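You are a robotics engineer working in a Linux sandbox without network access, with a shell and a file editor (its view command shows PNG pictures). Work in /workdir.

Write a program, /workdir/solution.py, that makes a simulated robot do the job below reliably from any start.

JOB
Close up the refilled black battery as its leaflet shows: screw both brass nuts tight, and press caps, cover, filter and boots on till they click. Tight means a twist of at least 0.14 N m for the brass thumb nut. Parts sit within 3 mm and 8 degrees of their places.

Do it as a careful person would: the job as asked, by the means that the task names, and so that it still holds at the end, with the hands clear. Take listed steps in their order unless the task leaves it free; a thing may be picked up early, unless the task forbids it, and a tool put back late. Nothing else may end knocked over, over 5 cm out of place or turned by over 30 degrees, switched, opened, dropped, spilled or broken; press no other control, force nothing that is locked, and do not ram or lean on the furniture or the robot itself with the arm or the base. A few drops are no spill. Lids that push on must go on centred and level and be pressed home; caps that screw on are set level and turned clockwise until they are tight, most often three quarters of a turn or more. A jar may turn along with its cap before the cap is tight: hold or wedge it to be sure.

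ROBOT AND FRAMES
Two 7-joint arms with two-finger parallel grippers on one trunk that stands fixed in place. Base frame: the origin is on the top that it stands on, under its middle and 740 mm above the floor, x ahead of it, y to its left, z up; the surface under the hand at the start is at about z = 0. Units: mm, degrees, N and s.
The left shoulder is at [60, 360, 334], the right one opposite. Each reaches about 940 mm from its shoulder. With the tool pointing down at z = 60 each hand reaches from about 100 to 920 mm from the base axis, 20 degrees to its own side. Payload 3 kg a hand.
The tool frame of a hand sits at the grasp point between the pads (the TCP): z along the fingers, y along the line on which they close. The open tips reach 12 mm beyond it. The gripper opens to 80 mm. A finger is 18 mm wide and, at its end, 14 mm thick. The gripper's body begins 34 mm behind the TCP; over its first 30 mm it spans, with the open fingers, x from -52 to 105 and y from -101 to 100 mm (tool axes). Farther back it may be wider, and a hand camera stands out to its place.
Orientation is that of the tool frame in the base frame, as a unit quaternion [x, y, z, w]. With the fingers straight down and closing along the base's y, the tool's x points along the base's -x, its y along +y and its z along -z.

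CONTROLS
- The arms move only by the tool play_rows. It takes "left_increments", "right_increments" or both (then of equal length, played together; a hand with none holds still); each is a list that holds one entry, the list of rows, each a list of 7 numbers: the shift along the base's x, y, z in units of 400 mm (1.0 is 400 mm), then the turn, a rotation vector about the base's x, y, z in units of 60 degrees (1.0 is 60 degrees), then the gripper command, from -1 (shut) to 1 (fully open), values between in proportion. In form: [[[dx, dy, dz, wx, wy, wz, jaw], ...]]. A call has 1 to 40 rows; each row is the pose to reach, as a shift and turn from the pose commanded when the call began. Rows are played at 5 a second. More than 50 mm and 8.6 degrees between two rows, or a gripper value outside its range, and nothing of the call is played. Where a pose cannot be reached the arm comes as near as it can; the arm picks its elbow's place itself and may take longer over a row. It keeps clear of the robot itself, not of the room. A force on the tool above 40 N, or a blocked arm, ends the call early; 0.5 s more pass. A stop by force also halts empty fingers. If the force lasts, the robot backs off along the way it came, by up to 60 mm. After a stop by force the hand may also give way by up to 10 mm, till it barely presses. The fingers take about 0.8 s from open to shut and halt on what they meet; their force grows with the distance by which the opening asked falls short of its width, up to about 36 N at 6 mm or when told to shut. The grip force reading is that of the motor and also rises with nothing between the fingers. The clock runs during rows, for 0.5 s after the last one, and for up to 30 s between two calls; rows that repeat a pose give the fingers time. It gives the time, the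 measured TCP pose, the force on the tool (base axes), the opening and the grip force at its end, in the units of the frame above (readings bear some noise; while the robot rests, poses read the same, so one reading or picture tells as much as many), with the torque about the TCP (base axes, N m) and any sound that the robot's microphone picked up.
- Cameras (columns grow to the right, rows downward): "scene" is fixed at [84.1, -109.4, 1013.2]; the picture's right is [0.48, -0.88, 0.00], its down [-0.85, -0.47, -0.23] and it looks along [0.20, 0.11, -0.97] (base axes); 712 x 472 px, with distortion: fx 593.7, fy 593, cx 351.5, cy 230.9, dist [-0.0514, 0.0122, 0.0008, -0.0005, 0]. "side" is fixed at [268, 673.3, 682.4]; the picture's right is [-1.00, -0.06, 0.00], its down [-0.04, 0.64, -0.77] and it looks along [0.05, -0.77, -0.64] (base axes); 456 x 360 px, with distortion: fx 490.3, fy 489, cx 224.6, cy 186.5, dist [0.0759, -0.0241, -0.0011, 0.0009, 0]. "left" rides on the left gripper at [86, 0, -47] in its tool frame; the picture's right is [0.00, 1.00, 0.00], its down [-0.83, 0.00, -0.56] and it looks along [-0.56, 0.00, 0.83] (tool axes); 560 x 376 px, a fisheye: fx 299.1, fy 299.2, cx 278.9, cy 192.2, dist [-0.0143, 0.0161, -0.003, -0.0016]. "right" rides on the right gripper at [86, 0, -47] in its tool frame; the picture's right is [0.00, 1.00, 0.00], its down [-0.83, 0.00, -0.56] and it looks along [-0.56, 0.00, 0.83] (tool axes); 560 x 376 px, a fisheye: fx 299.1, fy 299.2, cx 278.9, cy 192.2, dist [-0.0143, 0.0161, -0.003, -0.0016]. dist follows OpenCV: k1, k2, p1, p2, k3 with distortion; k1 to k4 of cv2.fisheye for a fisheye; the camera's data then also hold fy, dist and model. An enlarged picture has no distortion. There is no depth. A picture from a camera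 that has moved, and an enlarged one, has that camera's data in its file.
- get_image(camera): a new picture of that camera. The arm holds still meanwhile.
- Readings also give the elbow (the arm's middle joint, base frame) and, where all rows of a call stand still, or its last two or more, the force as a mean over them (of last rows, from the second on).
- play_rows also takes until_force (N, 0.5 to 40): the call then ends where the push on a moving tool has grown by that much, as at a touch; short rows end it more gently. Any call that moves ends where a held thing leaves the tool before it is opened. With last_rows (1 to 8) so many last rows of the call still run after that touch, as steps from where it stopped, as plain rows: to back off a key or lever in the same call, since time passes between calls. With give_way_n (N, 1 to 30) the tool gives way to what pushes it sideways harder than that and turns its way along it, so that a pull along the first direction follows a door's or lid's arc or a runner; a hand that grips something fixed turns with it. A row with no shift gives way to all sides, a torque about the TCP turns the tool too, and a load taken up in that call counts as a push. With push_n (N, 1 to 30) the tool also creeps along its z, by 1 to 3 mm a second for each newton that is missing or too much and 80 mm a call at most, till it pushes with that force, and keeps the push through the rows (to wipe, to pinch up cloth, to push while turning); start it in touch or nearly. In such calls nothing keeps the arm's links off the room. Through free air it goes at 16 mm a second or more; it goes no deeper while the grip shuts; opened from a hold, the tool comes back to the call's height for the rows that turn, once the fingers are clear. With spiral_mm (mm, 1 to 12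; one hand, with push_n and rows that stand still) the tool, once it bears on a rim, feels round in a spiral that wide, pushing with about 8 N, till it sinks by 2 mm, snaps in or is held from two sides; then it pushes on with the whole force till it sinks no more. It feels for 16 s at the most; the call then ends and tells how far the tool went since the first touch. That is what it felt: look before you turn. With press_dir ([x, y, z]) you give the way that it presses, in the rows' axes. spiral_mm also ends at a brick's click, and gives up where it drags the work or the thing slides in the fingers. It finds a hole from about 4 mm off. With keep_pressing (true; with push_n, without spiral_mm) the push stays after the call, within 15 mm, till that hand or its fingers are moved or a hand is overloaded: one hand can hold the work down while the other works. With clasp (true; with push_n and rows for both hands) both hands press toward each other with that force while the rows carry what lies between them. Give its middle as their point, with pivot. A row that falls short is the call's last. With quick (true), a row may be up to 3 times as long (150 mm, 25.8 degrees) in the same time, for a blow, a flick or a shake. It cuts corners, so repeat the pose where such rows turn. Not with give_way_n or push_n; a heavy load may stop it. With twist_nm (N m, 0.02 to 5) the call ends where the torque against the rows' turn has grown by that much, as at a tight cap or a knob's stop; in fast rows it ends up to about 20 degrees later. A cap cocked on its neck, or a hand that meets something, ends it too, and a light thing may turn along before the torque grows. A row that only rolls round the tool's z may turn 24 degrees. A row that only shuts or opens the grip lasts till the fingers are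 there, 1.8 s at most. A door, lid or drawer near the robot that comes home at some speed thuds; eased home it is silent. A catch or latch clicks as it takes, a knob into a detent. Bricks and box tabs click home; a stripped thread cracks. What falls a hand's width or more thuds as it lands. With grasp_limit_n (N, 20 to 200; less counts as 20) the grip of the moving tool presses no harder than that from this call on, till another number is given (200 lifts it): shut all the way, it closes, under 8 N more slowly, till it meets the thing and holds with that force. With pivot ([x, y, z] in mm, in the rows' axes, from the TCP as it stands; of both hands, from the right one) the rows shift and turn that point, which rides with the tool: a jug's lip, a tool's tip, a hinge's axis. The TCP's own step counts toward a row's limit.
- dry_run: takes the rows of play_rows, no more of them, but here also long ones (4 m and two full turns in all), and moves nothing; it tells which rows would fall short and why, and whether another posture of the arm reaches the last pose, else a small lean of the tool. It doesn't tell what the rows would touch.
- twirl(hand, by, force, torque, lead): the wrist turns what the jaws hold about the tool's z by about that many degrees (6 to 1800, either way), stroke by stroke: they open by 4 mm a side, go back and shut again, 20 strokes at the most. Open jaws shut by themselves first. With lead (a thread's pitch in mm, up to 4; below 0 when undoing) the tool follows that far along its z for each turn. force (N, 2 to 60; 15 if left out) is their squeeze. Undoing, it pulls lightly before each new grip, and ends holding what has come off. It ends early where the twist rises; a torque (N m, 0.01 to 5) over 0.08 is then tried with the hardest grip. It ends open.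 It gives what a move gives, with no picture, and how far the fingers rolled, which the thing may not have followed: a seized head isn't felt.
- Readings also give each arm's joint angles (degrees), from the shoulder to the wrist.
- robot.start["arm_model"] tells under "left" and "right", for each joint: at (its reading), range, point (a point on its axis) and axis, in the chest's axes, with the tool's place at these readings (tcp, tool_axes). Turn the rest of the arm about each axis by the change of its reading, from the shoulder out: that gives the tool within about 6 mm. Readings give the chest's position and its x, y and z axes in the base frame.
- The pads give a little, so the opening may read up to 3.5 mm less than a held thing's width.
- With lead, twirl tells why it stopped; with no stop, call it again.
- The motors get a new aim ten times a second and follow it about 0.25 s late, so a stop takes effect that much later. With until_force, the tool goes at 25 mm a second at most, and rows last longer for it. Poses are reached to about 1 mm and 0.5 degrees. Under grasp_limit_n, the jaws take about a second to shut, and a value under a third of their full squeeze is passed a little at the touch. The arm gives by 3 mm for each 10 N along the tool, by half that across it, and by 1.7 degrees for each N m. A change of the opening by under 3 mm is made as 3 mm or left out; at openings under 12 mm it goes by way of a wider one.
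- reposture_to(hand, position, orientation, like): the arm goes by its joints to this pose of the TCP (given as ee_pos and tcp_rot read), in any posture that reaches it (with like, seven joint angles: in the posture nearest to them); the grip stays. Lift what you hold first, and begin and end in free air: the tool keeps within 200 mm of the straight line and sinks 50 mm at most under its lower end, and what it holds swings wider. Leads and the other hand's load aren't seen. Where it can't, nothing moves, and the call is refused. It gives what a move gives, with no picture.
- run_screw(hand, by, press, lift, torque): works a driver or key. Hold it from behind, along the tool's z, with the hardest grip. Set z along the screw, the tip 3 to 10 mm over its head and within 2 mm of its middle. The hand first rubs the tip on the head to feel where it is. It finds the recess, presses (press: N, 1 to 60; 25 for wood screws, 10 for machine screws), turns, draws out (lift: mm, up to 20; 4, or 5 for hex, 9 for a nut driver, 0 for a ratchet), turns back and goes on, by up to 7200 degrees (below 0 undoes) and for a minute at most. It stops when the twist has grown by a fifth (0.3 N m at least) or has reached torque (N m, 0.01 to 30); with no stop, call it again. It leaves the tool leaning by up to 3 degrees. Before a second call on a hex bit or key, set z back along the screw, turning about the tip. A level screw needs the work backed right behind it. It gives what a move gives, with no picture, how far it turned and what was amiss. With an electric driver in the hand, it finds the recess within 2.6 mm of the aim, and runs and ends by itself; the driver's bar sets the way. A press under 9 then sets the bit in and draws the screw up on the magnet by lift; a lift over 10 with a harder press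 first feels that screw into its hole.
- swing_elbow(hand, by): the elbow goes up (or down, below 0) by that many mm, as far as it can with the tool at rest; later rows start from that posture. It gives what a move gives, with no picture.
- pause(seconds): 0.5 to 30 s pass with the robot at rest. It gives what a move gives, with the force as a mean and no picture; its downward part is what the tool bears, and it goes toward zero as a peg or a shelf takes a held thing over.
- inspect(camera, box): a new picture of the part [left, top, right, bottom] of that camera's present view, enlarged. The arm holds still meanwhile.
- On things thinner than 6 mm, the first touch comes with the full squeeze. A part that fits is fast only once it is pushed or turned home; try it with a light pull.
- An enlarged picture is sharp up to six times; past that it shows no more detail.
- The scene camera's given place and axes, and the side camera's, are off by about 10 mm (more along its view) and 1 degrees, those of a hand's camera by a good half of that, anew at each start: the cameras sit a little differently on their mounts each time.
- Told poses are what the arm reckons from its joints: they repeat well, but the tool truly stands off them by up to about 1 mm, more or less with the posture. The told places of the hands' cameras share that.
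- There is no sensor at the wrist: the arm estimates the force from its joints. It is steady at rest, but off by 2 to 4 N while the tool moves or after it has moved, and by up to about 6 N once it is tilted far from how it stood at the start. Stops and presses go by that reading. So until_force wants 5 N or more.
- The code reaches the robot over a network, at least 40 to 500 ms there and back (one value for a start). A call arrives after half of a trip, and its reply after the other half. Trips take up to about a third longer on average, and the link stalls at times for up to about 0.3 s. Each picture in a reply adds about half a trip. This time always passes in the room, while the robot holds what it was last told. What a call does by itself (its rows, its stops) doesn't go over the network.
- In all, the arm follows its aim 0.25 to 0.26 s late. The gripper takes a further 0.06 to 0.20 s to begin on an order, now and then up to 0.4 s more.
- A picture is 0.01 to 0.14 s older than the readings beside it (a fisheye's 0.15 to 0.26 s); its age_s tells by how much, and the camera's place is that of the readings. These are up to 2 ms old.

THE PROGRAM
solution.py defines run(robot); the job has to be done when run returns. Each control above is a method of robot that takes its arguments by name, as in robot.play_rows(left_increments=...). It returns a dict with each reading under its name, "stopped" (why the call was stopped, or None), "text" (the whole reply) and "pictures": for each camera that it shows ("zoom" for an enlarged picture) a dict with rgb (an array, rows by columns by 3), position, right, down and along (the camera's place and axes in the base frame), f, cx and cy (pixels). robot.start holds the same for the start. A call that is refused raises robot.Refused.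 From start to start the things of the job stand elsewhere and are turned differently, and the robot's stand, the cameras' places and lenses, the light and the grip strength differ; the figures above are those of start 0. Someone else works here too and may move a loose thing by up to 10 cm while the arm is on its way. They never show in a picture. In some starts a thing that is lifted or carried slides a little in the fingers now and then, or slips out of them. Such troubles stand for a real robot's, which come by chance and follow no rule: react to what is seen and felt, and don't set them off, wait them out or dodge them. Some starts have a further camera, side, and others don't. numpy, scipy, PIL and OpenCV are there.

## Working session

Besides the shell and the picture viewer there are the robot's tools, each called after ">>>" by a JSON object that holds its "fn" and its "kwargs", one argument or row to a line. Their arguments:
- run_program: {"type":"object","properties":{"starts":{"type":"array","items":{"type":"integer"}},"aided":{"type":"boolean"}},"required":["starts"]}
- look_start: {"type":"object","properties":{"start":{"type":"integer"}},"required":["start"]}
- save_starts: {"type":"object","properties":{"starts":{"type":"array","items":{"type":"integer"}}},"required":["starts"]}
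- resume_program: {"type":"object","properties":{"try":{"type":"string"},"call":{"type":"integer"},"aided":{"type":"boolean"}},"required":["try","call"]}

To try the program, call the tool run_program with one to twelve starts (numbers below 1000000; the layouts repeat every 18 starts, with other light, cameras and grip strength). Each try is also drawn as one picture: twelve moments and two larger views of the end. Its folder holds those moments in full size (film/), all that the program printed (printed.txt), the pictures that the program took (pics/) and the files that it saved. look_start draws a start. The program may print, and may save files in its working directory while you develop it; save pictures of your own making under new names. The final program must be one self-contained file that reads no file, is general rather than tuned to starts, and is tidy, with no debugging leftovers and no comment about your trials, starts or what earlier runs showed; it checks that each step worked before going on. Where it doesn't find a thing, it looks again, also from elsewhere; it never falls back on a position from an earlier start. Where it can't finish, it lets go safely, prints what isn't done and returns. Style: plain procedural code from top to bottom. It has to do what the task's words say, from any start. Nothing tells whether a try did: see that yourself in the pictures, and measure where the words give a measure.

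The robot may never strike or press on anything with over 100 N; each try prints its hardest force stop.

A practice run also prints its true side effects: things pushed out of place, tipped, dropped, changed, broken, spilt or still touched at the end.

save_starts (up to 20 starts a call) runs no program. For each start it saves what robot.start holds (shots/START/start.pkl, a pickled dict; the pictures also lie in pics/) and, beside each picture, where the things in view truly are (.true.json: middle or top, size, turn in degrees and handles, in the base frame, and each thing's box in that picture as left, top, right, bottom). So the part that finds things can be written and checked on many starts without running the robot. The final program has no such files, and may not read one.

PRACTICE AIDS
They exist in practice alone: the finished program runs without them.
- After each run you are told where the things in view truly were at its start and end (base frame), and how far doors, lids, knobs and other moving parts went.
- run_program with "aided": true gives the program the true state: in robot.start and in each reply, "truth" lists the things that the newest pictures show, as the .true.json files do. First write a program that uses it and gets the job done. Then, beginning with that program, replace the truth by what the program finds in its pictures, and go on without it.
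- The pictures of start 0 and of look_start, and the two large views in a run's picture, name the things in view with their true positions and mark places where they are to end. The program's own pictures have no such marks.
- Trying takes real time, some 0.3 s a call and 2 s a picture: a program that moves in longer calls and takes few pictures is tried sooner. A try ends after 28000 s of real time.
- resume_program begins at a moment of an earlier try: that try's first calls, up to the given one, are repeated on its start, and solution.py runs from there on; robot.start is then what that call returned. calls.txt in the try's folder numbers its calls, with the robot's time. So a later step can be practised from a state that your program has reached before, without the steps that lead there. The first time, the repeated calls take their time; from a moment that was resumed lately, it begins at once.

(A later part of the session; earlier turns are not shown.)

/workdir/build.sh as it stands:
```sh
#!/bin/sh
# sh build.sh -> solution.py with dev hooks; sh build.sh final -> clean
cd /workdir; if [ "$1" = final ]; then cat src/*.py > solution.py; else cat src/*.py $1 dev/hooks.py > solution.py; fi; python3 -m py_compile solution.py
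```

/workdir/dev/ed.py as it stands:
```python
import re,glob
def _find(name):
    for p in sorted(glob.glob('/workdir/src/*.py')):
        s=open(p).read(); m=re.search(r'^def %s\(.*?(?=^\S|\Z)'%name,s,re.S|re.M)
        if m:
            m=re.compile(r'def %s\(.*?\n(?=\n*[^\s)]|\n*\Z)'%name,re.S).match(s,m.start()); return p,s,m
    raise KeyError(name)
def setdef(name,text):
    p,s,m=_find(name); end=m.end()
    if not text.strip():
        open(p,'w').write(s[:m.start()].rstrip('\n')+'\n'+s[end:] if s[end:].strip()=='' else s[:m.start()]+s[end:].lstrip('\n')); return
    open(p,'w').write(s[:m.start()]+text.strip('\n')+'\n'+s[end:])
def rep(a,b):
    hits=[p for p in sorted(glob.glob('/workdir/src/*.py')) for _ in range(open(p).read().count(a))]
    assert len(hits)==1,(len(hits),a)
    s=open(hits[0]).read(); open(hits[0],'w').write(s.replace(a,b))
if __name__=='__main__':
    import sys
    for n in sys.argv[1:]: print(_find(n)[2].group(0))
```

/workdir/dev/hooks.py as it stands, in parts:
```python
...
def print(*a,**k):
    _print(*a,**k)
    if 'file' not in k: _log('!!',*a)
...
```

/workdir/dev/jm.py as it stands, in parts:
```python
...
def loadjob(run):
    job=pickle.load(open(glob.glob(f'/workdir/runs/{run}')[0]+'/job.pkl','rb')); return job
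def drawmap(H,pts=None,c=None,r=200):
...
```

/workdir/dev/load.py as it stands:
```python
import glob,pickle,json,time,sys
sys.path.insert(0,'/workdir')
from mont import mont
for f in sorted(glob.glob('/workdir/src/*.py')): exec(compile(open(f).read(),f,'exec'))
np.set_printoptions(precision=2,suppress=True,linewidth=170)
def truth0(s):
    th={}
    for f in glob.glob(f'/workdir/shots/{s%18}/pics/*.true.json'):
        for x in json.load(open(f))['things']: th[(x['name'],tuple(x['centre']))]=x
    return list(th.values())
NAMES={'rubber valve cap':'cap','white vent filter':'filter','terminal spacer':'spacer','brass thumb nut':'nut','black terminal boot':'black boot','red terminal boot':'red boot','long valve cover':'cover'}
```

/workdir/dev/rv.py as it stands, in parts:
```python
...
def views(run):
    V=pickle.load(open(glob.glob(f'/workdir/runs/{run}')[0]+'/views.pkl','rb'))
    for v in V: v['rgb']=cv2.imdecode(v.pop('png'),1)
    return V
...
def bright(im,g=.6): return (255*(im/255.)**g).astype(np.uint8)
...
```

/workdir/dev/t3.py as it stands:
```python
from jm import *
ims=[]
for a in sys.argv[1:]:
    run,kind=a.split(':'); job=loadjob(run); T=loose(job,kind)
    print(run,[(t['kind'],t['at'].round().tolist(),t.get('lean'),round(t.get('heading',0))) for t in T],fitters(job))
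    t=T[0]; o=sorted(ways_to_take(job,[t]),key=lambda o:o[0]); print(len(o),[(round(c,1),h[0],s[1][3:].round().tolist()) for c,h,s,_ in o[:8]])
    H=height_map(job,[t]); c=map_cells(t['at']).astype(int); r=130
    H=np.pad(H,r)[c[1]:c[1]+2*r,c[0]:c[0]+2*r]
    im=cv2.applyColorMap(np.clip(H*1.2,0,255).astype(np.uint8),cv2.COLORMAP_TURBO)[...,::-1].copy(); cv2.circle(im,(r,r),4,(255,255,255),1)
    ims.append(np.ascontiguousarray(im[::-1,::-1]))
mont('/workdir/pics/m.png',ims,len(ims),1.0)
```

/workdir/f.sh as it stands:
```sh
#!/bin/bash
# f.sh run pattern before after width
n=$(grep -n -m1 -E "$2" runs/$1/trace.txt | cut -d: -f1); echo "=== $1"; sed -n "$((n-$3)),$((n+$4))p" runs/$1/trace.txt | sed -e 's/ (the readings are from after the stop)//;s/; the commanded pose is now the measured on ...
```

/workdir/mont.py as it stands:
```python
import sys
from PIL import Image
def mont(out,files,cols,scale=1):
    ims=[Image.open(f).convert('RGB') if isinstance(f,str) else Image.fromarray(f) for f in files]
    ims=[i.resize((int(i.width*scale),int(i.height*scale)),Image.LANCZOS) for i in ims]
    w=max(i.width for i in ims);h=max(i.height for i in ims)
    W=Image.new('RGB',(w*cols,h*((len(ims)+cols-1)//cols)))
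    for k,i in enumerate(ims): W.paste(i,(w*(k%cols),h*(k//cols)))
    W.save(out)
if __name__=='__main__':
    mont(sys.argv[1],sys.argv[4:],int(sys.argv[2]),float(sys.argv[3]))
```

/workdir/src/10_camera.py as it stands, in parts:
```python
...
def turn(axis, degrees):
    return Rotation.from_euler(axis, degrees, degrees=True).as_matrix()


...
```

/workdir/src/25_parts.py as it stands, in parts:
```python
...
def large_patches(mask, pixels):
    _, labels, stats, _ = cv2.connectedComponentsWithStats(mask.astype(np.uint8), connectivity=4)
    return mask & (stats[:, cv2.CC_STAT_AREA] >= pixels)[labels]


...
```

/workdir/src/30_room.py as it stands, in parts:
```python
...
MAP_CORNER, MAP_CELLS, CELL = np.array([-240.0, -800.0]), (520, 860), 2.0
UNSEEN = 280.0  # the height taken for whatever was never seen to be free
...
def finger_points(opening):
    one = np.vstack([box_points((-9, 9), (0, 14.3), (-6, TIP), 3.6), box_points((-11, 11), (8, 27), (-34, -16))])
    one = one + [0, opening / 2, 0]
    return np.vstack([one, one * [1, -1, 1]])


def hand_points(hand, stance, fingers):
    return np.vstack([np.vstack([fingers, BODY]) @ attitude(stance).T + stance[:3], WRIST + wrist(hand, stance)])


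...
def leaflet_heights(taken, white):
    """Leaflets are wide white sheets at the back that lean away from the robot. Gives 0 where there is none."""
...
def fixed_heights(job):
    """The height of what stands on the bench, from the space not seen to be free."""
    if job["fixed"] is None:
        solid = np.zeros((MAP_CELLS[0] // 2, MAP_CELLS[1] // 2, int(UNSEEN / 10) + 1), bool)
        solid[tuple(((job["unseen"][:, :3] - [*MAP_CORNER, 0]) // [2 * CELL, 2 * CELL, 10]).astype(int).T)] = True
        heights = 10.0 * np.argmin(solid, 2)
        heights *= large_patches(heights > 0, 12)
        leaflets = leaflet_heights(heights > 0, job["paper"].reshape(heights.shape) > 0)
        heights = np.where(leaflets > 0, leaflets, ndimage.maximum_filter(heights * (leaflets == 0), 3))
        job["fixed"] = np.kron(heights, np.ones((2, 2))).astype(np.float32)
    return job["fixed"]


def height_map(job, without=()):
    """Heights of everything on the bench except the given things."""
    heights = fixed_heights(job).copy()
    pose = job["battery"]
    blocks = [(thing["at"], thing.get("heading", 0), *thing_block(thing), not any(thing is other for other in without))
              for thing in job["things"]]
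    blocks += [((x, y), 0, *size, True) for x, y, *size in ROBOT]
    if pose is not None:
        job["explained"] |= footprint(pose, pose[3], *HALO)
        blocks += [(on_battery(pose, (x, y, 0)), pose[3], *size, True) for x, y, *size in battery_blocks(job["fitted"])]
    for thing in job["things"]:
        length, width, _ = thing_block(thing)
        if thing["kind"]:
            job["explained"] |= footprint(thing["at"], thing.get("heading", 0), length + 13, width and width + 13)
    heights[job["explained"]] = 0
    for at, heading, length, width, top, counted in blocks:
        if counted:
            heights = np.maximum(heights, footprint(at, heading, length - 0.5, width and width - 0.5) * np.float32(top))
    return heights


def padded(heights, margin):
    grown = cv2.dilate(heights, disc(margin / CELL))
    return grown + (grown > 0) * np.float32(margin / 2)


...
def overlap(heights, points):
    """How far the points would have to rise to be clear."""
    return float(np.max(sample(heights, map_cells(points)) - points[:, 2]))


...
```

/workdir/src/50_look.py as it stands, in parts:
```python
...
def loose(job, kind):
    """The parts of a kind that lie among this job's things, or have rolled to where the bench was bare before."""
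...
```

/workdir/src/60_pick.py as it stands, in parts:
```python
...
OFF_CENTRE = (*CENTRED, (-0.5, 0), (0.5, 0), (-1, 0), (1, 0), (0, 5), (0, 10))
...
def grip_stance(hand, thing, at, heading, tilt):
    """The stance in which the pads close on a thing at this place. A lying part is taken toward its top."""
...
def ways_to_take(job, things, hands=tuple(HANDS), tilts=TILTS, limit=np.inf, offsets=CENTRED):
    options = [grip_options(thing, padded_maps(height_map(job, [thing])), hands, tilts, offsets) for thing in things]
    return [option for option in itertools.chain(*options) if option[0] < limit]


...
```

```bash
cd /workdir && cat dev/jm.py; cat dev/rv.py; grep -n "== STEP\|push_battery\|study\|!!" runs/049_start139/trace.txt | cut -c1-110 | awk 'NR<60'; ls runs/049_start139
```

```text
from rv import *
def loadjob(run):
    job=pickle.load(open(glob.glob(f'/workdir/runs/{run}')[0]+'/job.pkl','rb')); return job
def drawmap(H,pts=None,c=None,r=200):
    im=cv2.applyColorMap(np.clip(H*.9,0,255).astype(np.uint8),cv2.COLORMAP_TURBO)[:,:,::-1].copy(); im[H==0]=255
    if pts is not None:
        for u,w in map_cells(pts).round().astype(int): im[w,u]=0
    if c is not None:
        u,w=map_cells(c).astype(int); k=r//2; im=im[max(0,w-k):w+k,max(0,u-k):u+k]
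        return cv2.resize(im[::-1,::-1],(560,560),interpolation=cv2.INTER_NEAREST)
    return im[::-1,::-1][60:-50,110:-90]
from load import *
def views(run):
    V=pickle.load(open(glob.glob(f'/workdir/runs/{run}')[0]+'/views.pkl','rb'))
    for v in V: v['rgb']=cv2.imdecode(v.pop('png'),1)
    return V
def draw(v,edges,im=None,c=(0,255,0)):
    im=v['rgb'].copy() if im is None else im
    for p in project(v,edges[:,:3]): cv2.circle(im,tuple((p*16).round().astype(int).tolist()),20,c,-1,cv2.LINE_AA,4)
    return im
def bright(im,g=.6): return (255*(im/255.)**g).astype(np.uint8)
if __name__=='__main__':
    V=[v for v in views(sys.argv[1]) if any(w in v['who'] for w in sys.argv[2].split(','))]
    a,b=(int(sys.argv[3]),int(sys.argv[4])) if len(sys.argv)>3 else (0,10**6)
    V=[v for v in V if a<=v['n']<=b][:24]
    print([(v['n'],v['who'].split('<')[0]) for v in V])
    n=len(V); cols=3 if n<=6 else 4 if n<=12 else 6
    mont('pics/m.png',[cv2.putText(bright(v['rgb'],.75),str(v['n']),(5,25),0,.8,(255,255,0),2) for v in V],cols,{3:.9,4:.7,6:.52}[cols])
70:== STEP cap True 1
101:== STEP cap True 2
131:== STEP cap True 3
173:== STEP cap True 4
213:== STEP cap True 5
285:== STEP cap True 6
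317:== STEP cover True 7
327:357 628.6 look_down<study  r [276.9, -194.4, 330.5] F [1.1, 1.2, 2.4] Tz -0.02 w 79.8 0.2  
396:435 865.9 travel<push_battery  l [396.6, -107.5, 130.8] F [-1.3, -1.1, 2.7] Tz 0.12 w 80.0 0.1  
397:436 867.4 travel<push_battery swing_elbow l [397.0, -107.0, 130.1] F [-1.5, -2.1, 0.6] Tz 0.01 w 80.0 0.1 
399:437 868.8 push_battery<shift_battery  l [396.8, -107.1, 130.0] F [-1.5, -2.2, 0.5] Tz 0.0 w 44.1 0.0  
400:438 873.5 lower<push_battery  l [396.4, -108.3, 44.5] F [-2.3, -2.5, 0.5] Tz 0.02 w 44.1 0.1  
401:439 875.4 lower<push_battery  l [395.8, -108.5, 35.1] F [-1.4, 0.0, 0.5] Tz 0.21 w 44.1 0.2  
402:440 883.1 push_battery<shift_battery  l [355.3, -114.2, 34.9] F [-2.5, -1.2, 0.4] Tz 0.05 w 44.1 0.1  
403:442 884.9 push_battery<shift_battery  l [355.3, -114.8, 105.4] F [-3.4, -0.1, 1.3] Tz 0.16 w 44.1 0.2  
414:!! filter: no hand can get at the filter
423:!! filter: no hand can get at the filter
442:!! filter: no hand can get at the filter
450:!! filter: no hand can get at the filter
458:!! filter: no hand can get at the filter
467:!! filter: no hand can get at the filter
478:!! filter: no hand can get at the filter
489:!! filter: no hand can get at the filter
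500:!! filter: no hand can get at the filter
511:!! filter: no hand can get at the filter
522:!! filter: no hand can get at the filter
533:!! filter: no hand can get at the filter
544:!! filter: no hand can get at the filter
555:!! filter: no hand can get at the filter
556:== STEP filter False 7
559:!! Not done: filter, spacer, spacer, nut, nut, black boot, red boot
calls.txt
film
film.png
job.pkl
pics
printed.txt
solution.py
trace.txt
views.pkl
```

```bash
cd /workdir && sed -n 317,424p runs/049_start139/trace.txt | grep -v "inspect\|get_image\|battery \[" | sed -e 's/Tz [-0-9.]* //' | cut -c1-190; cd dev && python3 t3.py 049_start139:filter
```

```text
== STEP cover True 7
  chose None
  chose None
349   dry l row 17, 18, 19, 20, 21, 22, 23, 24, 25, 26, 27, 28 (row 17: the arm would meet the other arm; short by 4.0 mm and 4.0 degrees; no clear posture reaches the last pose from h
351 613.8 go_any_way<lead_out  l [417.9, 309.5, 357.5] F [-0.6, -0.5, -1.1] w 47.3 0.0  
352 616.5 go_any_way<lead_out  l [440.2, 399.3, 399.5] F [-2.4, 0.4, -1.3] w 47.3 0.0  
353 619.7 reposture<take_posture reposture_to l [506.3, 480.0, 706.0] F [-0.1, 0.3, -1.3] w 47.3 0.1  
354 622.8 reposture<take_posture reposture_to r [440.1, -399.9, 399.6] F [1.3, 0.1, 1.1] w 0.0 29.4  
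356 626.9 travel<look_down  r [276.9, -194.4, 330.5] F [1.0, 1.2, 2.3] w 0.0 29.0  
  chose (3.0, 'right', [278.0, -194.0, 330.0, 27.0, 50.0], [15, -15, 18, 136, 7, 109, 2])
357 628.6 look_down<study  r [276.9, -194.4, 330.5] F [1.1, 1.2, 2.4] w 79.8 0.2  
361 634.0 travel<look_down  r [305.8, -240.5, 330.0] F [-0.5, 1.5, 1.9] w 79.8 0.0  
  chose (0.4, 'right', [306.0, -241.0, 330.0, 17.0, 34.0], [10, -26, 12, 143, 6, 97, 1])
365 639.4 travel<look_down  r [416.9, -385.4, 330.2] F [1.1, -0.1, -0.3] w 79.8 0.1  
  chose (0.3, 'right', [417.0, -385.0, 330.0, -3.0, 34.0], [-3, -11, -1, 129, 0, 96, -1])
369 644.7 travel<look_down  r [416.2, -244.6, 330.4] F [0.5, 0.1, 1.3] w 79.8 0.2  
  chose (0.3, 'right', [416.0, -245.0, 330.0, 11.0, 34.0], [7, -8, 9, 126, 4, 96, 4])
373 650.1 travel<look_down  r [413.8, -107.0, 330.3] F [0.5, 0.8, 0.4] w 79.8 0.0  
  chose (0.4, 'right', [414.0, -107.0, 330.0, 22.0, 34.0], [15, 2, 18, 114, 5, 97, 10])
377 655.5 travel<look_down  r [520.3, -246.5, 330.5] F [-0.2, 0.7, -0.2] w 79.8 0.2  
  chose (0.3, 'right', [520.0, -247.0, 330.0, 8.0, 34.0], [5, 9, 8, 105, 1, 100, 5])
  chose None
  chose None
  chose None
380 685.9 move_part<shift_battery  l [506.3, 480.1, 705.9] F [-0.5, -0.1, 0.0] w 35.4 0.1  
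381 687.4 move_part<shift_battery  r [520.3, -246.5, 330.5] F [-0.4, 0.7, -0.2] w 35.1 0.1  
383 693.3 travel<move_part  r [307.1, -53.8, 148.1] F [1.1, 0.3, 1.7] w 35.1 0.1  
384 695.2 travel<move_part  r [287.3, -36.4, 98.0] F [-0.5, 0.5, 2.7] w 35.1 0.1  
  chose (2.5, 'right', [287.0, -36.0, 28.0, 102.0, 20.0], [28, 10, 29, 146, -28, 43, -21])
385 696.2 pick_up<move_part  r [287.3, -36.5, 98.1] F [-0.5, 0.5, 2.7] w 35.1 0.0  
386 700.0 lower<pick_up  r [287.1, -36.2, 36.9] F [-0.1, 2.7, 2.5] w 35.1 0.1  
387 701.9 lower<pick_up  r [287.5, -36.0, 27.8] F [-0.2, 3.2, 2.5] w 35.1 0.1  
388 703.2 close_jaw<pick_up  r [287.5, -36.0, 27.8] F [-0.3, 3.1, 2.5] w 20.0 2.6  stopped in row 2 (right hand): the held thing left the tool; the commanded pose is now the measured one
389 704.8 pick_up<move_part  r [287.7, -36.5, 67.4] F [-0.3, 1.7, 1.0] w 22.6 3.3  
391 716.8 travel<put_down  r [340.1, 84.1, 62.5] F [-1.1, 0.3, 1.5] w 22.6 2.7  
  chose (4.9, 'right', [340.0, 84.0, 28.0, 105.0, 20.0], [36, 32, 26, 119, -35, 53, -18])
392 719.1 put_down<move_part  r [340.2, 84.6, 35.3] F [-0.7, 0.2, 1.9] w 22.6 2.7  
393 722.1 put_down<move_part  r [339.7, 84.7, 27.9] F [-0.9, 0.7, 2.3] w 22.6 2.9  
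394 723.4 let_go<put_down  r [339.7, 84.8, 27.9] F [-1.3, 0.6, 1.7] w 35.4 0.1  
395 725.7 put_down<move_part  r [339.7, 84.8, 27.9] F [-1.4, 0.6, 1.6] w 35.4 0.1  
397 727.4 put_down<move_part  r [339.5, 84.7, 107.8] F [-0.7, 0.7, 1.1] w 35.4 0.0  
399 731.8 travel<look_down  r [364.8, 81.4, 238.9] F [-1.2, 0.8, 0.2] w 35.4 0.1  
400 735.2 travel<look_down  r [383.2, 79.9, 332.9] F [-0.1, -1.2, -0.1] w 35.4 0.1  
  chose (1.7, 'right', [383.0, 79.0, 333.0, -5.0, 34.0], [26, 13, 20, 102, 22, 88, 47])
401 736.7 look_down<look_again  r [383.3, 79.9, 333.4] F [0.0, -1.0, -0.1] w 79.8 0.1  
  chose None
  chose None
  chose None
  chose None
404 767.9 move_part<shift_battery  l [506.3, 480.1, 705.9] F [0.5, -1.7, -0.4] w 23.5 0.1  
406 772.0 go_any_way<lead_out  r [440.1, -400.0, 399.8] F [-0.5, 1.8, 0.7] w 79.8 0.1  
407 775.5 reposture<take_posture reposture_to r [506.1, -480.4, 706.4] F [-1.0, 1.5, 1.8] w 79.8 0.1  
408 778.6 reposture<take_posture reposture_to l [440.0, 400.3, 399.7] F [-0.4, 0.2, 0.8] w 23.5 0.0  
410 783.8 travel<move_part  l [350.3, -66.4, 164.4] F [-0.6, 0.4, -0.7] w 23.5 0.1  
411 786.5 travel<move_part  l [192.9, -184.9, 87.0] F [-0.8, 1.6, -0.1] w 23.5 0.1  
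  chose (6.4, 'left', [193.0, -185.0, 16.0, 6.0, -18.0], [66, 26, 13, 123, -42, 37, 118])
412 787.6 pick_up<move_part  l [193.0, -184.9, 86.9] F [-0.8, 1.7, -0.1] w 23.5 0.1  
  sight spacer [ 193.  -183.4] 0.82
414 791.7 lower<pick_up  l [192.5, -183.7, 23.7] F [0.2, 0.7, -1.2] w 23.5 0.1  
415 793.4 lower<pick_up  l [192.3, -183.7, 15.0] F [0.2, -0.6, -0.9] w 23.5 0.0  
416 794.9 close_jaw<pick_up  l [192.3, -183.7, 15.0] F [0.3, -0.5, -0.9] w 12.2 37.0  
417 796.7 pick_up<move_part  l [192.2, -183.8, 55.3] F [-0.3, 0.2, -1.1] w 12.2 37.2  
419 805.2 travel<put_down  l [190.7, -166.6, 133.0] F [-0.7, 1.3, -0.8] w 12.2 36.7  
420 808.1 travel<put_down  l [184.9, -88.9, 127.7] F [-0.9, 0.3, 0.8] w 12.2 36.4  
421 811.9 travel<put_down  l [176.1, 15.3, 50.0] F [-1.5, 0.3, 0.1] w 12.2 36.8  
422 813.4 travel<put_down  l [175.7, 23.4, 50.0] F [0.3, -0.8, -0.5] w 12.2 37.0  
  chose (13.1, 'left', [176.0, 24.0, 15.0, -135.0, -18.0], [-4, 30, 47, 158, -68, 4, -28])
423 815.6 put_down<move_part  l [175.5, 24.5, 22.7] F [-1.5, 0.2, 1.5] w 12.2 37.1  
424 818.7 put_down<move_part  l [175.4, 24.2, 14.8] F [-2.1, -0.5, 1.8] w 12.2 37.1  
425 820.0 let_go<put_down  l [175.4, 24.2, 14.8] F [-2.1, -0.5, 1.8] w 23.2 0.1  
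426 822.3 put_down<move_part  l [175.4, 24.2, 14.8] F [-2.1, -0.5, 1.8] w 23.2 0.0  
428 824.0 put_down<move_part  l [175.0, 24.9, 94.9] F [-0.8, -0.3, -0.7] w 23.2 0.0  
430 830.7 travel<look_down  l [206.4, -5.8, 333.6] F [-2.1, -1.0, -0.5] w 23.2 0.0  
  chose (0.5, 'left', [207.0, -6.0, 333.0, -43.0, 34.0], [-51, 14, 117, 124, 2, 94, 27])
431 832.3 look_down<look_again  l [206.4, -5.8, 333.5] F [-2.1, -1.1, -0.5] w 80.0 0.1  
  chose None
  chose None
  chose None
  chose None
435 865.9 travel<push_battery  l [396.6, -107.5, 130.8] F [-1.3, -1.1, 2.7] w 80.0 0.1  
436 867.4 travel<push_battery swing_elbow l [397.0, -107.0, 130.1] F [-1.5, -2.1, 0.6] w 80.0 0.1 {'by': 150} left hand out of reach, approached as far as the arm can: row 1
  chose (14.2, 'left', [344.0, -115.0, 35.0, 8.0, 30.0], [-107, -33, 151, 106, 42, 70, 30])
437 868.8 push_battery<shift_battery  l [396.8, -107.1, 130.0] F [-1.5, -2.2, 0.5] w 44.1 0.0  
438 873.5 lower<push_battery  l [396.4, -108.3, 44.5] F [-2.3, -2.5, 0.5] w 44.1 0.1  
439 875.4 lower<push_battery  l [395.8, -108.5, 35.1] F [-1.4, 0.0, 0.5] w 44.1 0.2  
440 883.1 push_battery<shift_battery  l [355.3, -114.2, 34.9] F [-2.5, -1.2, 0.4] w 44.1 0.1  
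442 884.9 push_battery<shift_battery  l [355.3, -114.8, 105.4] F [-3.4, -0.1, 1.3] w 44.1 0.2  
444 887.5 travel<look_down  l [327.9, -132.6, 200.6] F [-2.7, -1.1, -0.2] w 44.1 0.0  
445 890.0 travel<look_down  l [288.8, -156.6, 332.8] F [-2.9, -1.2, 1.9] w 44.1 0.0  
446 891.3 travel<look_down  l [288.9, -156.6, 333.4] F [-3.3, -1.2, 0.7] w 44.1 0.1  
  chose (1.6, 'left', [289.0, -157.0, 333.0, -41.0, 34.0], [-87, -30, 138, 82, 26, 108, 9])
447 892.8 look_down<look_again  l [288.9, -156.6, 333.4] F [-3.2, -1.1, 0.6] w 80.0 0.2  
  chose None
  chose None
  chose None
  chose None
!! filter: no hand can get at the filter
450 913.0 travel<look_down  l [294.5, -143.3, 333.4] F [-4.4, -0.8, -0.7] w 80.0 0.1  
451 915.4 travel<look_down  l [299.2, -129.2, 332.9] F [-2.5, -0.9, -0.1] w 80.0 0.1  
  chose (1.7, 'left', [300.0, -129.0, 333.0, -1.0, 34.0], [-79, -18, 127, 103, 38, 93, 38])
  chose None
  chose None
  chose None
  chose None
!! filter: no hand can get at the filter
455 942.4 go_any_way<lead_out  l [439.9, 400.6, 399.6] F [-0.9, 0.1, -0.7] w 80.0 0.0  
049_start139 [] ['left']Traceback (most recent call last):
  File "/workdir/dev/t3.py", line 6, in <module>
    t=T[0]; o=sorted(ways_to_take(job,[t]),key=lambda o:o[0]); print(len(o),[(round(c,1),h[0],s[1][3:].round().tolist()) for c,h,s,_ in o[:8]])
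      ~^^^
IndexError: list index out of range
```

```bash
cd /workdir/dev && cat > v5.py <<'E'
from jm import *
job=loadjob('049_start139')
V=views('049_start139')
v=[v for v in V if v['n']>=448][0]
job['things']=v['things']
print(job['battery'],[(t['kind'],*t['at'].round().tolist()) for t in job['things']])
t=loose(job,'filter')[0]
for name,b in (('now',job['battery']),('planned',v['battery'])):
    j={**job,'battery':b}
    o=sorted(ways_to_take(j,[t],offsets=OFF_CENTRE),key=lambda o:o[0]); print(name,b,len(o),[(round(c,1),h[0],s[1].round().tolist()) for c,h,s,_ in o[:8]])
H=height_map(job,[t])
ims=[drawmap(H,np.array([[*t['at'],0]]),t['at'],260)]
z=[v for v in V if v['n'] in (371,372)]
print([v['n'] for v in V if 355<v['n']<380])
ims.append(cv2.resize(bright(z[0]['rgb'],.75),(560,560)))
mont('/workdir/pics/m.png',ims,2,1.0)
E
python3 v5.py; grep "battery \[" ../runs/049_start139/trace.txt | sed -n '1p;$p'
```

```text
[ 259.82 -126.32   -0.87    8.37] [('red boot', 281.0, 37.0), ('spacer', 233.0, 103.0), ('filter', 374.0, -253.0), ('nut', 316.0, -246.0), ('nut', 424.0, -231.0), (None, 251.0, -170.0), ('black boot', 340.0, 83.0), ('spacer', 174.0, 24.0)]
now [ 259.82 -126.32   -0.87    8.37] 0 []
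planned [ 256.38 -128.41   -0.9     8.39] 1 [(np.float64(12.4), 'l', [374.0, -252.0, 24.0, -84.0, -26.0])]
[358, 359, 362, 363, 366, 367, 370, 371, 374, 375, 378, 379]
  battery [ 301.35 -121.48   -0.49    8.38] 0.95 199
  battery [ 259.82 -126.32   -0.87    8.37] 0.94 230
```

View /workdir/pics/m.png

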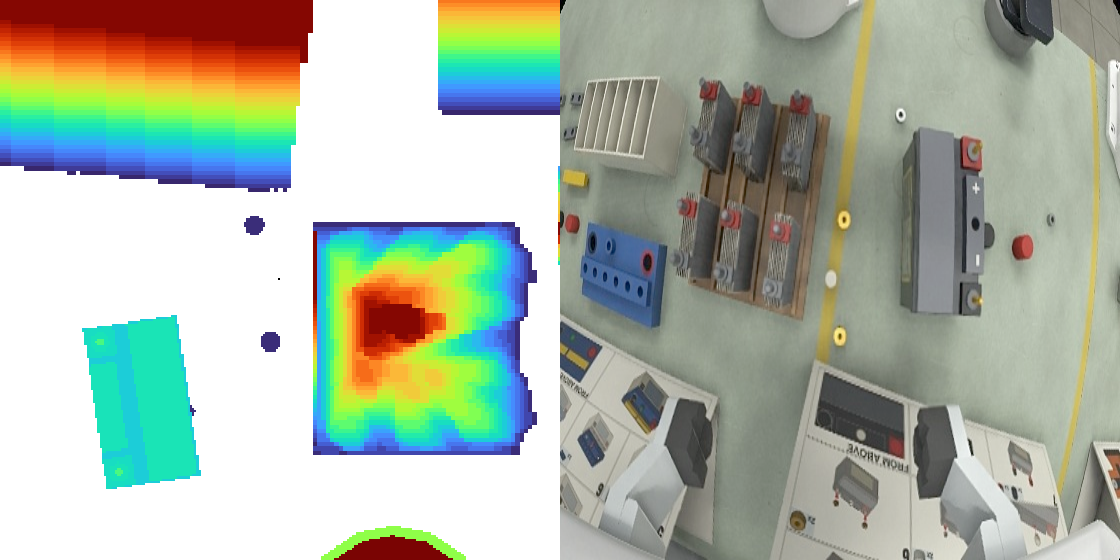

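```bash
cd /workdir/dev && cat > v5.py <<'E'
from jm import *
ims=[]
for run in sys.argv[1:]:
    job=loadjob(run)
    solid = np.zeros((MAP_CELLS[0] // 2, MAP_CELLS[1] // 2, int(UNSEEN / 10) + 1), bool)
    solid[tuple(((job["unseen"][:, :3] - [*MAP_CORNER, 0]) // [2 * CELL, 2 * CELL, 10]).astype(int).T)] = True
    heights = 10.0 * np.argmin(solid, 2)
    heights *= large_patches(heights > 0, 12)
    white=job["paper"].reshape(heights.shape) > 0
    L = leaflet_heights(heights > 0, white)
    im=np.stack([(heights>0)*120+white*100,(heights>0)*120+white*100,(L>0)*255],-1).astype(np.uint8)
    ims.append(cv2.resize(np.ascontiguousarray(im[::-1,::-1]),None,fx=2,fy=2,interpolation=cv2.INTER_NEAREST))
mont('/workdir/pics/m.png',ims,2,0.8)
E
ls -d ../runs/*_start{13,31,49,67,103,139} 2>/dev/null; python3 v5.py 049_start139 035_start103
```

```text
../runs/002_start13
../runs/016_start31
../runs/021_start31
../runs/024_start31
../runs/025_start31
../runs/026_start31
../runs/026_start49
../runs/027_start31
../runs/027_start49
../runs/031_start67
../runs/037_start103
../runs/049_start139Traceback (most recent call last):
  File "/workdir/dev/v5.py", line 4, in <module>
    job=loadjob(run)
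  File "/workdir/dev/jm.py", line 3, in loadjob
    job=pickle.load(open(glob.glob(f'/workdir/runs/{run}')[0]+'/job.pkl','rb')); return job
                         ~~~~~~~~~~~~~~~~~~~~~~~~~~~~~~~~~^^^
IndexError: list index out of range
```

View /workdir/pics/m.png

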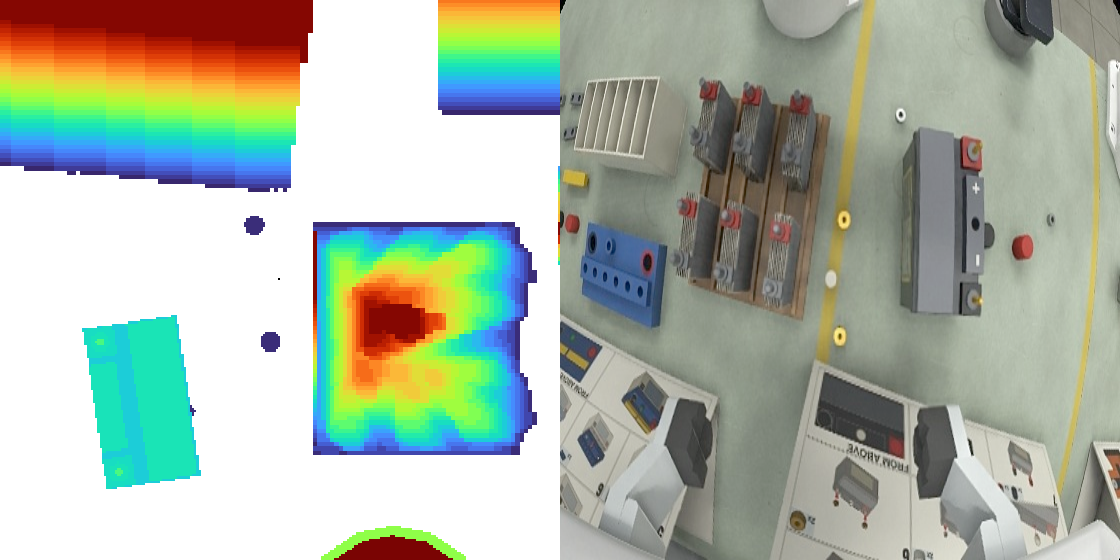

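```bash
cd /workdir/dev && python3 v5.py 049_start139 037_start103
```

```text
(no output)
```

View /workdir/pics/m.png

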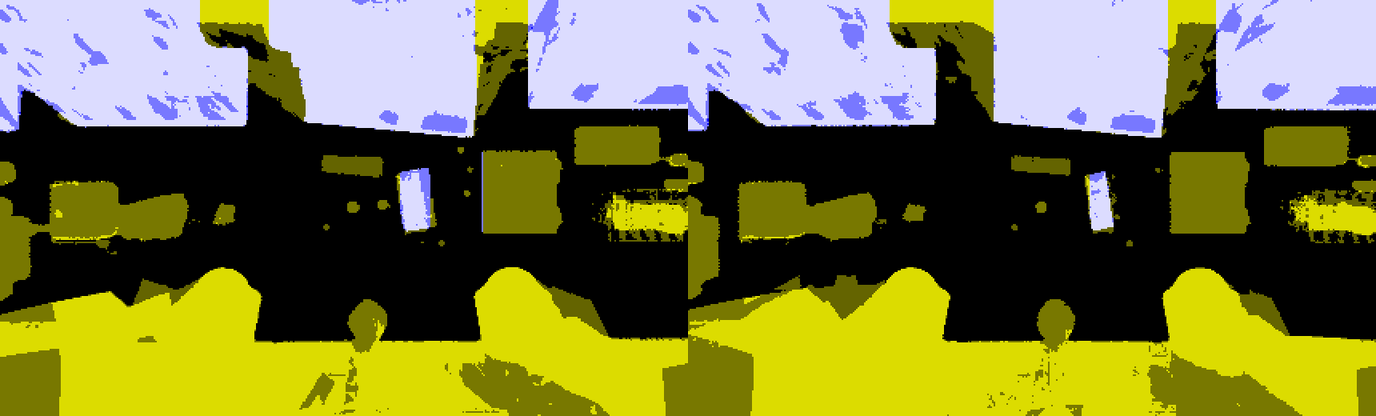

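```bash
cd /workdir && python3 - <<'E'
import sys; sys.path.insert(0,'/workdir/dev')
from ed import *
rep('''        leaflets = leaflet_heights(heights > 0, job["paper"].reshape(heights.shape) > 0)
''','''        leaflets = leaflet_heights(heights > 0, (job["paper"].reshape(heights.shape) > 0) & ~job["explained"][::2, ::2])
''')
rep('''    heights = fixed_heights(job).copy()
    pose = job["battery"]
''','''    pose = job["battery"]
''')
rep('''    heights[job["explained"]] = 0
''','''    heights = fixed_heights(job) * ~job["explained"]
''')
E
sh build.sh; cd dev; cat load.py; cat > v6.py <<'E'
from jm import *
job=loadjob('049_start139')
V=views('049_start139')
v=[v for v in V if v['n']>=448][0]
job['things']=v['things']; job['fixed']=None
t=loose(job,'filter')[0]
for name,b in (('now',job['battery']),('planned',v['battery']),('orig',V[30]['battery'])):
    j={**job,'battery':b}
    o=sorted(ways_to_take(j,[t],offsets=OFF_CENTRE),key=lambda o:o[0]); print(name,b,len(o),[(round(c,1),h[0],s[1].round().tolist()) for c,h,s,_ in o[:8]])
E
python3 v6.py; cd ..; ./f.sh 049_start144 'slipped' 14 40 170
```

```text
import glob,pickle,json,time,sys
sys.path.insert(0,'/workdir')
from mont import mont
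for f in sorted(glob.glob('/workdir/src/*.py')): exec(compile(open(f).read(),f,'exec'))
np.set_printoptions(precision=2,suppress=True,linewidth=170)
def truth0(s):
    th={}
    for f in glob.glob(f'/workdir/shots/{s%18}/pics/*.true.json'):
        for x in json.load(open(f))['things']: th[(x['name'],tuple(x['centre']))]=x
    return list(th.values())
NAMES={'rubber valve cap':'cap','white vent filter':'filter','terminal spacer':'spacer','brass thumb nut':'nut','black terminal boot':'black boot','red terminal boot':'red boot','long valve cover':'cover'}
now [ 259.82 -126.32   -0.87    8.37] 0 []
planned [ 256.38 -128.41   -0.9     8.39] 6 [(np.float64(5.4), 'l', [374.0, -252.0, 24.0, -84.0, -18.0]), (np.float64(9.6), 'r', [374.0, -252.0, 24.0, -84.0, -18.0]), (np.float64(12.4), 'l', [374.0, -252.0, 24.0, -84.0, -26.0]), (np.float64(16.1), 'r', [374.0, -252.0, 24.0, -84.0, -26.0]), (np.float64(18.9), 'l', [375.0, -257.0, 24.0, -84.0, -18.0]), (np.float64(23.1), 'r', [375.0, -257.0, 24.0, -84.0, -18.0])]
orig [ 301.29 -122.66    0.52    8.33] 0 []
=== 049_start144
133 193.9   r [327.9,-19.3,150.0] F [0.3,-0.6,-0.4] w 0.0 24.1  
== STEP cap True 2
135 198.5 travel  r [170.5,118.5,84.1] F [0.6,-0.8,1.4] w 0.0 24.2  
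  chose (1.4,'right',[170.0,118.0,15.0,186.0,0.0],[29,26,44,137,-38,30,-82])
136 199.7 pick_up  r [170.5,118.5,84.1] F [0.7,-0.8,1.4] w 23.2 0.0  
  sight cap [170.7 117.1] 0.93
138 203.6 lower<pick_up  r [171.2,116.5,23.3] F [1.1,-0.8,1.6] w 23.2 0.1  
139 205.2 lower<pick_up  r [170.8,116.8,14.7] F [0.5,0.4,2.8] w 23.2 0.1  
  sight cap [170.6 117. ] 0.86
141 206.7 close_jaw<pick_up  r [170.9,116.9,14.7] F [0.4,0.4,2.9] w 12.8 1.5  
142 207.9 close_jaw<pick_up  r [170.9,116.8,14.7] F [0.3,0.4,2.8] w 18.8 0.1  
143 209.1 close_jaw<pick_up  r [170.9,116.8,14.6] F [0.4,0.5,2.8] w 11.2 5.9  stopped in row 2: the held thing left the tool
144 210.8 pick_up  r [171.1,117.1,54.7] F [0.6,-0.3,0.2] w 11.2 0.1  
145 212.0 grips_something<check_hold  r [171.1,117.1,54.6] F [0.6,-0.3,0.1] w 11.2 0.0  
!! cap: the cap slipped out of the fingers
147 213.8 recover  r [171.0,117.1,169.9] F [0.0,-1.0,0.2] w 11.2 0.0  
149 218.2 travel<look_down  r [189.7,136.5,271.8] F [-0.1,-0.8,0.4] w 11.2 0.2  
150 221.2 travel<look_down  r [201.7,148.2,332.9] F [-0.9,0.7,0.0] w 11.2 0.1  
  chose (0.5,'right',[201.0,148.0,333.0,46.0,34.0],[32,22,44,95,2,99,31])
151 222.9 look_down<look_again  r [201.8,148.2,332.8] F [-1.0,0.6,-0.1] w 80.0 0.0  
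  battery [305.3   12.56  -0.11  95.91] 1.0 100
156 232.1 travel  r [171.4,116.5,84.6] F [0.3,-0.6,-0.2] w 80.0 0.0  
  chose (1.7,'right',[172.0,117.0,15.0,18.0,0.0],[45,20,29,138,-23,25,76])
157 233.8 pick_up  r [171.5,116.5,84.5] F [0.3,-0.7,-0.2] w 22.8 0.1  
  sight cap [170.8 116.8] 0.86
159 239.1 lower<pick_up  r [171.1,116.9,24.1] F [1.6,-0.2,1.4] w 22.8 0.1  
160 240.9 lower<pick_up  r [170.6,116.7,14.4] F [0.0,-1.1,-0.3] w 22.8 0.1  
  sight cap [170.8 116.8] 0.89
162 242.9 close_jaw<pick_up  r [170.6,116.7,14.5] F [-0.1,-1.1,-0.2] w 12.8 1.9  
163 244.1 close_jaw<pick_up  r [170.6,116.7,14.4] F [0.0,-1.1,-0.2] w 18.0 0.1  
164 245.4 close_jaw<pick_up  r [170.6,116.7,14.4] F [0.0,-1.2,-0.2] w 12.0 3.1  
165 247.0 pick_up  r [170.8,116.5,54.0] F [0.6,-0.1,-0.2] w 12.0 3.6  
167 250.8 travel<go_over_seat  r [299.0,21.8,139.2] F [1.5,-1.0,0.8] w 12.0 3.5  
168 252.4 travel<go_over_seat  r [325.3,2.8,155.5] F [-0.2,-0.3,-0.6] w 12.0 3.4  
  chose (1.7,'right',[325.0,3.0,96.0,96.0,0.0],[12,2,42,147,-3,31,-40])
  battery [305.22  13.64   0.21  96.1 ] 0.88 229
170 254.1 bring_in  r [325.2,4.1,155.4] F [1.0,-0.3,-0.5] w 12.0 3.7  
171 256.7 bring_in  r [325.2,3.4,119.1] F [1.2,-0.1,0.4] w 12.0 3.8  
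   measure_hold<bring_in [-0.   0.  -0.1] 0.86
   measure_hold<bring_in [-0.   0.  -0.1] 0.84
   measure_hold<bring_in [-0.   0.  -0.1] 0.86
173 259.1 bring_in  r [325.2,3.9,104.0] F [0.8,-0.3,1.6] w 12.0 3.2  
174 261.3 bring_in  r [326.1,4.2,99.1] F [0.9,-0.4,4.4] w 12.0 3.3  
175 262.5 bring_in  r [325.7,4.3,98.0] F [2.0,-1.1,5.8] w 12.0 3.5  
176 264.2 let_go  r [325.8,4.3,98.0] F [0.3,-1.2,0.4] w 23.2 0.0  
178 265.5 press_on_top  r [325.4,4.1,126.0] F [-0.7,0.5,-0.5] w 23.2 0.0  
179 266.8 press_on_top  r [325.4,4.1,125.9] F [-0.7,0.5,-0.5] w 0.0 22.9  
180 269.0 press_on_top  r [324.9,3.7,109.5] F [-0.5,0.0,1.5] w 0.0 23.7  stopped in row 8: TOUCH
181 270.7 press_on_top  r [325.0,3.8,109.5] F [-0.1,0.5,1.5] w 0.0 22.8  stopped in row 5: TOUCH
182 274.6 press<press_on_top  r [325.4,5.3,109.5] F [0.6,-0.3,2.8] w 0.0 23.1  stopped in row 17: TOUCH
184 276.0 press_on_top  r [324.8,3.6,127.1] F [1.2,0.4,-1.1] w 0.0 22.6  
186 277.3 press_on_top  r [324.8,3.7,127.1] F [1.2,0.4,-1.2] w 0.0 23.5  
187 278.4 press_on_top  r [324.8,3.7,127.1] F [1.2,0.3,-1.1] w 0.0 22.5  
188 280.6 press_on_top  r [325.2,3.3,109.4] F [-1.2,-1.1,4.1] w 0.0 23.2  
189 282.7 press_on_top  r [325.0,3.8,109.5] F [0.6,-0.1,3.1] w 0.0 23.2  stopped in row 7: TOUCH
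```

```bash
cd /workdir && for r in $(grep -l push_battery runs/*/trace.txt); do echo $r; n=$(grep -n -m1 push_battery $r | cut -d: -f1); head -$n $r | grep "battery \[" | tail -1; tail -n +$n $r | grep "battery \[" | head -2;  tail -n +$n $r | grep -m3 "chose (" | cut -c1-70; done; cd dev; cat > v6.py <<'E'
from jm import *
job=loadjob('049_start139')
V=views('049_start139')
v=[v for v in V if v['n']>=448][0]
job['things']=v['things']; job['fixed']=None
t=loose(job,'filter')[0]
for name,b in (('now',job['battery']),('planned',v['battery']),('orig',V[30]['battery'])):
    j={**job,'battery':b}
    H=height_map(j,[t]); M=padded(H,2)
    R=[]
    for tilt in (0,-10,-14,-18,-22,-26,10,20,30):
      for heading in range(0,360,2):
        for aside in (0,-7,7,-14,14,-27,27):
            s=grip_stance('left',t,t['at']+turn('z',heading)[:2,:2]@(0,aside),heading,tilt)
            p=hand_points('left',s,finger_points(25+2*abs(aside)))
            R.append((round(overlap(M,p),1),round(overlap(H,p),1),tilt,heading,aside))
    R.sort(); print(name,sum(r[0]<=0 for r in R),sum(r[1]<=0 for r in R),R[:12])
E
python3 v6.py
```

```text
runs/027_start31/trace.txt
  battery [ 300.76 -122.99    0.06    8.29] 0.97 208
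  battery [294.91 -82.88   0.32   8.42] 0.98 228
  battery [294.89 -83.01   0.23   8.42] 0.92 200
  chose (18.7, 'left', [302.0, -134.0, 58.0, -82.0, 20.0], [42, 38, 29
  chose (0.5, 'left', [329.0, -105.0, 333.0, -37.0, 34.0], [33, 21, 27
  chose (5.4, 'left', [373.0, -254.0, 24.0, -84.0, -18.0], [36, 42, 27
runs/027_start49/trace.txt
  battery [ 300.48 -122.59    0.14    8.39] 0.96 208
  battery [294.77 -82.43   0.08   8.64] 0.98 228
  battery [295.01 -82.82   0.25   8.69] 0.92 199
  chose (18.7, 'left', [302.0, -133.0, 58.0, -82.0, 20.0], [42, 38, 29
  chose (0.5, 'left', [328.0, -104.0, 333.0, -37.0, 34.0], [33, 21, 27
  chose (5.4, 'left', [373.0, -254.0, 24.0, -78.0, -18.0], [38, 41, 24
runs/031_start67/trace.txt
  battery [ 302.81 -122.15   -2.05    8.22] 0.89 177
  battery [296.04 -82.16  -2.82   8.14] 0.96 228
  battery [295.07 -84.24  -2.5    8.11] 0.88 201
  chose (24.7, 'left', [304.0, -133.0, 56.0, -82.0, 20.0], [42, 39, 29
  chose (0.5, 'left', [331.0, -104.0, 333.0, -37.0, 34.0], [33, 21, 27
  chose (5.4, 'left', [375.0, -255.0, 24.0, -126.0, -18.0], [22, 45, 4
runs/037_start103/trace.txt
  battery [ 300.74 -122.59   -0.05    8.28] 0.87 204
  battery [294.49 -81.2    0.64   8.24] 0.97 228
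  battery [294.78 -81.25   0.23   8.29] 0.96 200
  chose (18.7, 'left', [302.0, -133.0, 58.0, -82.0, 20.0], [42, 38, 29
  chose (0.5, 'left', [329.0, -104.0, 333.0, -37.0, 34.0], [33, 21, 27
  chose (5.4, 'left', [373.0, -253.0, 24.0, -78.0, -18.0], [37, 40, 25
runs/040_start106/trace.txt
  battery [292.   -63.8    0.29  90.36] 0.95 258
  battery [291.91 -21.22   0.49  90.39] 0.98 258
  chose (12.5, 'left', [292.0, -108.0, 34.0, -90.0, 40.0], [49, 46, 28
  chose (0.4, 'left', [327.0, -44.0, 333.0, -35.0, 34.0], [29, 11, 25,
  chose (18.8, 'left', [66.0, -1.0, 19.0, -6.0, 54.0], [36, 19, 32, 14
runs/042_start127/trace.txt
  battery [231.11 -77.77   0.05 274.65] 0.96 168
  battery [271.59 -74.91   0.44 274.51] 0.97 180
  battery [271.37 -76.21   0.58 274.37] 0.91 179
  chose (17.9, 'left', [218.0, -79.0, 33.0, -175.0, 40.0], [48, 17, 39
  chose (0.5, 'left', [310.0, -101.0, 333.0, -38.0, 34.0], [36, 18, 24
  chose (0.4, 'right', [313.0, -51.0, 333.0, 32.0, 34.0], [20, -5, 26,
runs/044_start127/trace.txt
  battery [230.3  -78.55  -1.52 273.92] 0.95 62
  battery [270.35 -75.07   0.42 273.93] 0.96 180
  battery [270.18 -76.6    0.67 273.83] 0.89 179
  chose (17.9, 'left', [217.0, -79.0, 32.0, -176.0, 40.0], [49, 16, 39
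  chose (0.5, 'left', [309.0, -102.0, 333.0, -38.0, 34.0], [37, 18, 24
  chose (0.4, 'right', [312.0, -53.0, 333.0, 32.0, 34.0], [20, -5, 26,
runs/046_start127/trace.txt
  battery [230.23 -78.56  -1.74 273.95] 0.89 62
  battery [270.75 -75.21   0.38 273.99] 0.96 180
  battery [270.55 -76.84   0.59 273.86] 0.93 179
  chose (17.9, 'left', [217.0, -79.0, 32.0, -176.0, 40.0], [49, 16, 39
  chose (0.5, 'left', [309.0, -102.0, 333.0, -38.0, 34.0], [37, 18, 24
  chose (0.4, 'right', [312.0, -53.0, 333.0, 32.0, 34.0], [20, -5, 26,
runs/047_start127/trace.txt
  battery [228.69 -79.08  -2.29 275.28] 0.94 64
  battery [269.33 -74.72   0.38 275.56] 0.93 180
  battery [269.43 -75.84   0.48 275.42] 0.92 179
  chose (17.9, 'left', [216.0, -80.0, 31.0, -175.0, 40.0], [49, 17, 39
  chose (0.5, 'left', [307.0, -102.0, 333.0, -38.0, 34.0], [37, 18, 24
  chose (0.4, 'right', [310.0, -52.0, 333.0, 32.0, 34.0], [20, -6, 26,
runs/049_start139/trace.txt
  battery [ 300.9  -121.84   -0.9     8.39] 0.86 210
  battery [ 260.57 -126.21    0.77    8.38] 0.96 228
  battery [ 260.52 -126.54    0.6     8.38] 0.97 228
  chose (14.2, 'left', [344.0, -115.0, 35.0, 8.0, 30.0], [-107, -33, 1
  chose (1.6, 'left', [289.0, -157.0, 333.0, -41.0, 34.0], [-87, -30, 
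  chose (1.7, 'left', [300.0, -129.0, 333.0, -1.0, 34.0], [-79, -18, 1
now 18 78 [(-7.0, -9.7, -18, 268, -7), (-7.0, -9.7, -18, 270, -7), (-7.0, -8.0, -18, 264, -7), (-7.0, -8.0, -18, 266, -7), (-4.7, -9.6, -22, 268, -7), (-4.7, -9.6, -22, 270, -7), (-4.7, -5.7, -22, 264, -7), (-4.7, -5.7, -22, 266, -7), (-2.3, -9.6, -26, 268, -7), (-2.3, -9.6, -26, 270, -7), (-2.3, -3.3, -26, 264, -7), (-2.3, -3.3, -26, 266, -7)]
planned 20 85 [(-9.7, -9.7, -18, 272, -7), (-9.6, -9.6, -22, 272, -7), (-7.0, -9.7, -18, 268, -7), (-7.0, -9.7, -18, 270, -7), (-7.0, -8.0, -18, 264, -7), (-7.0, -8.0, -18, 266, -7), (-4.7, -9.6, -22, 268, -7), (-4.7, -9.6, -22, 270, -7), (-4.7, -5.7, -22, 264, -7), (-4.7, -5.7, -22, 266, -7), (-3.7, -9.6, -22, 276, 0), (-2.9, -9.7, -18, 276, 0)]
orig 0 0 [(1.4, 0.4, -14, 246, -7), (11.9, 0.5, -14, 244, -7), (16.9, 3.6, -18, 244, 0), (16.9, 9.7, -18, 242, 0), (16.9, 9.7, -18, 246, -7), (17.0, 8.0, -18, 246, 0), (17.0, 8.0, -18, 248, 0), (17.0, 8.0, -18, 250, 0), (17.5, 13.3, 30, 112, -27), (18.4, 4.7, -18, 242, 7), (19.3, 12.2, -22, 248, 0), (19.3, 12.2, -22, 250, 0)]
```

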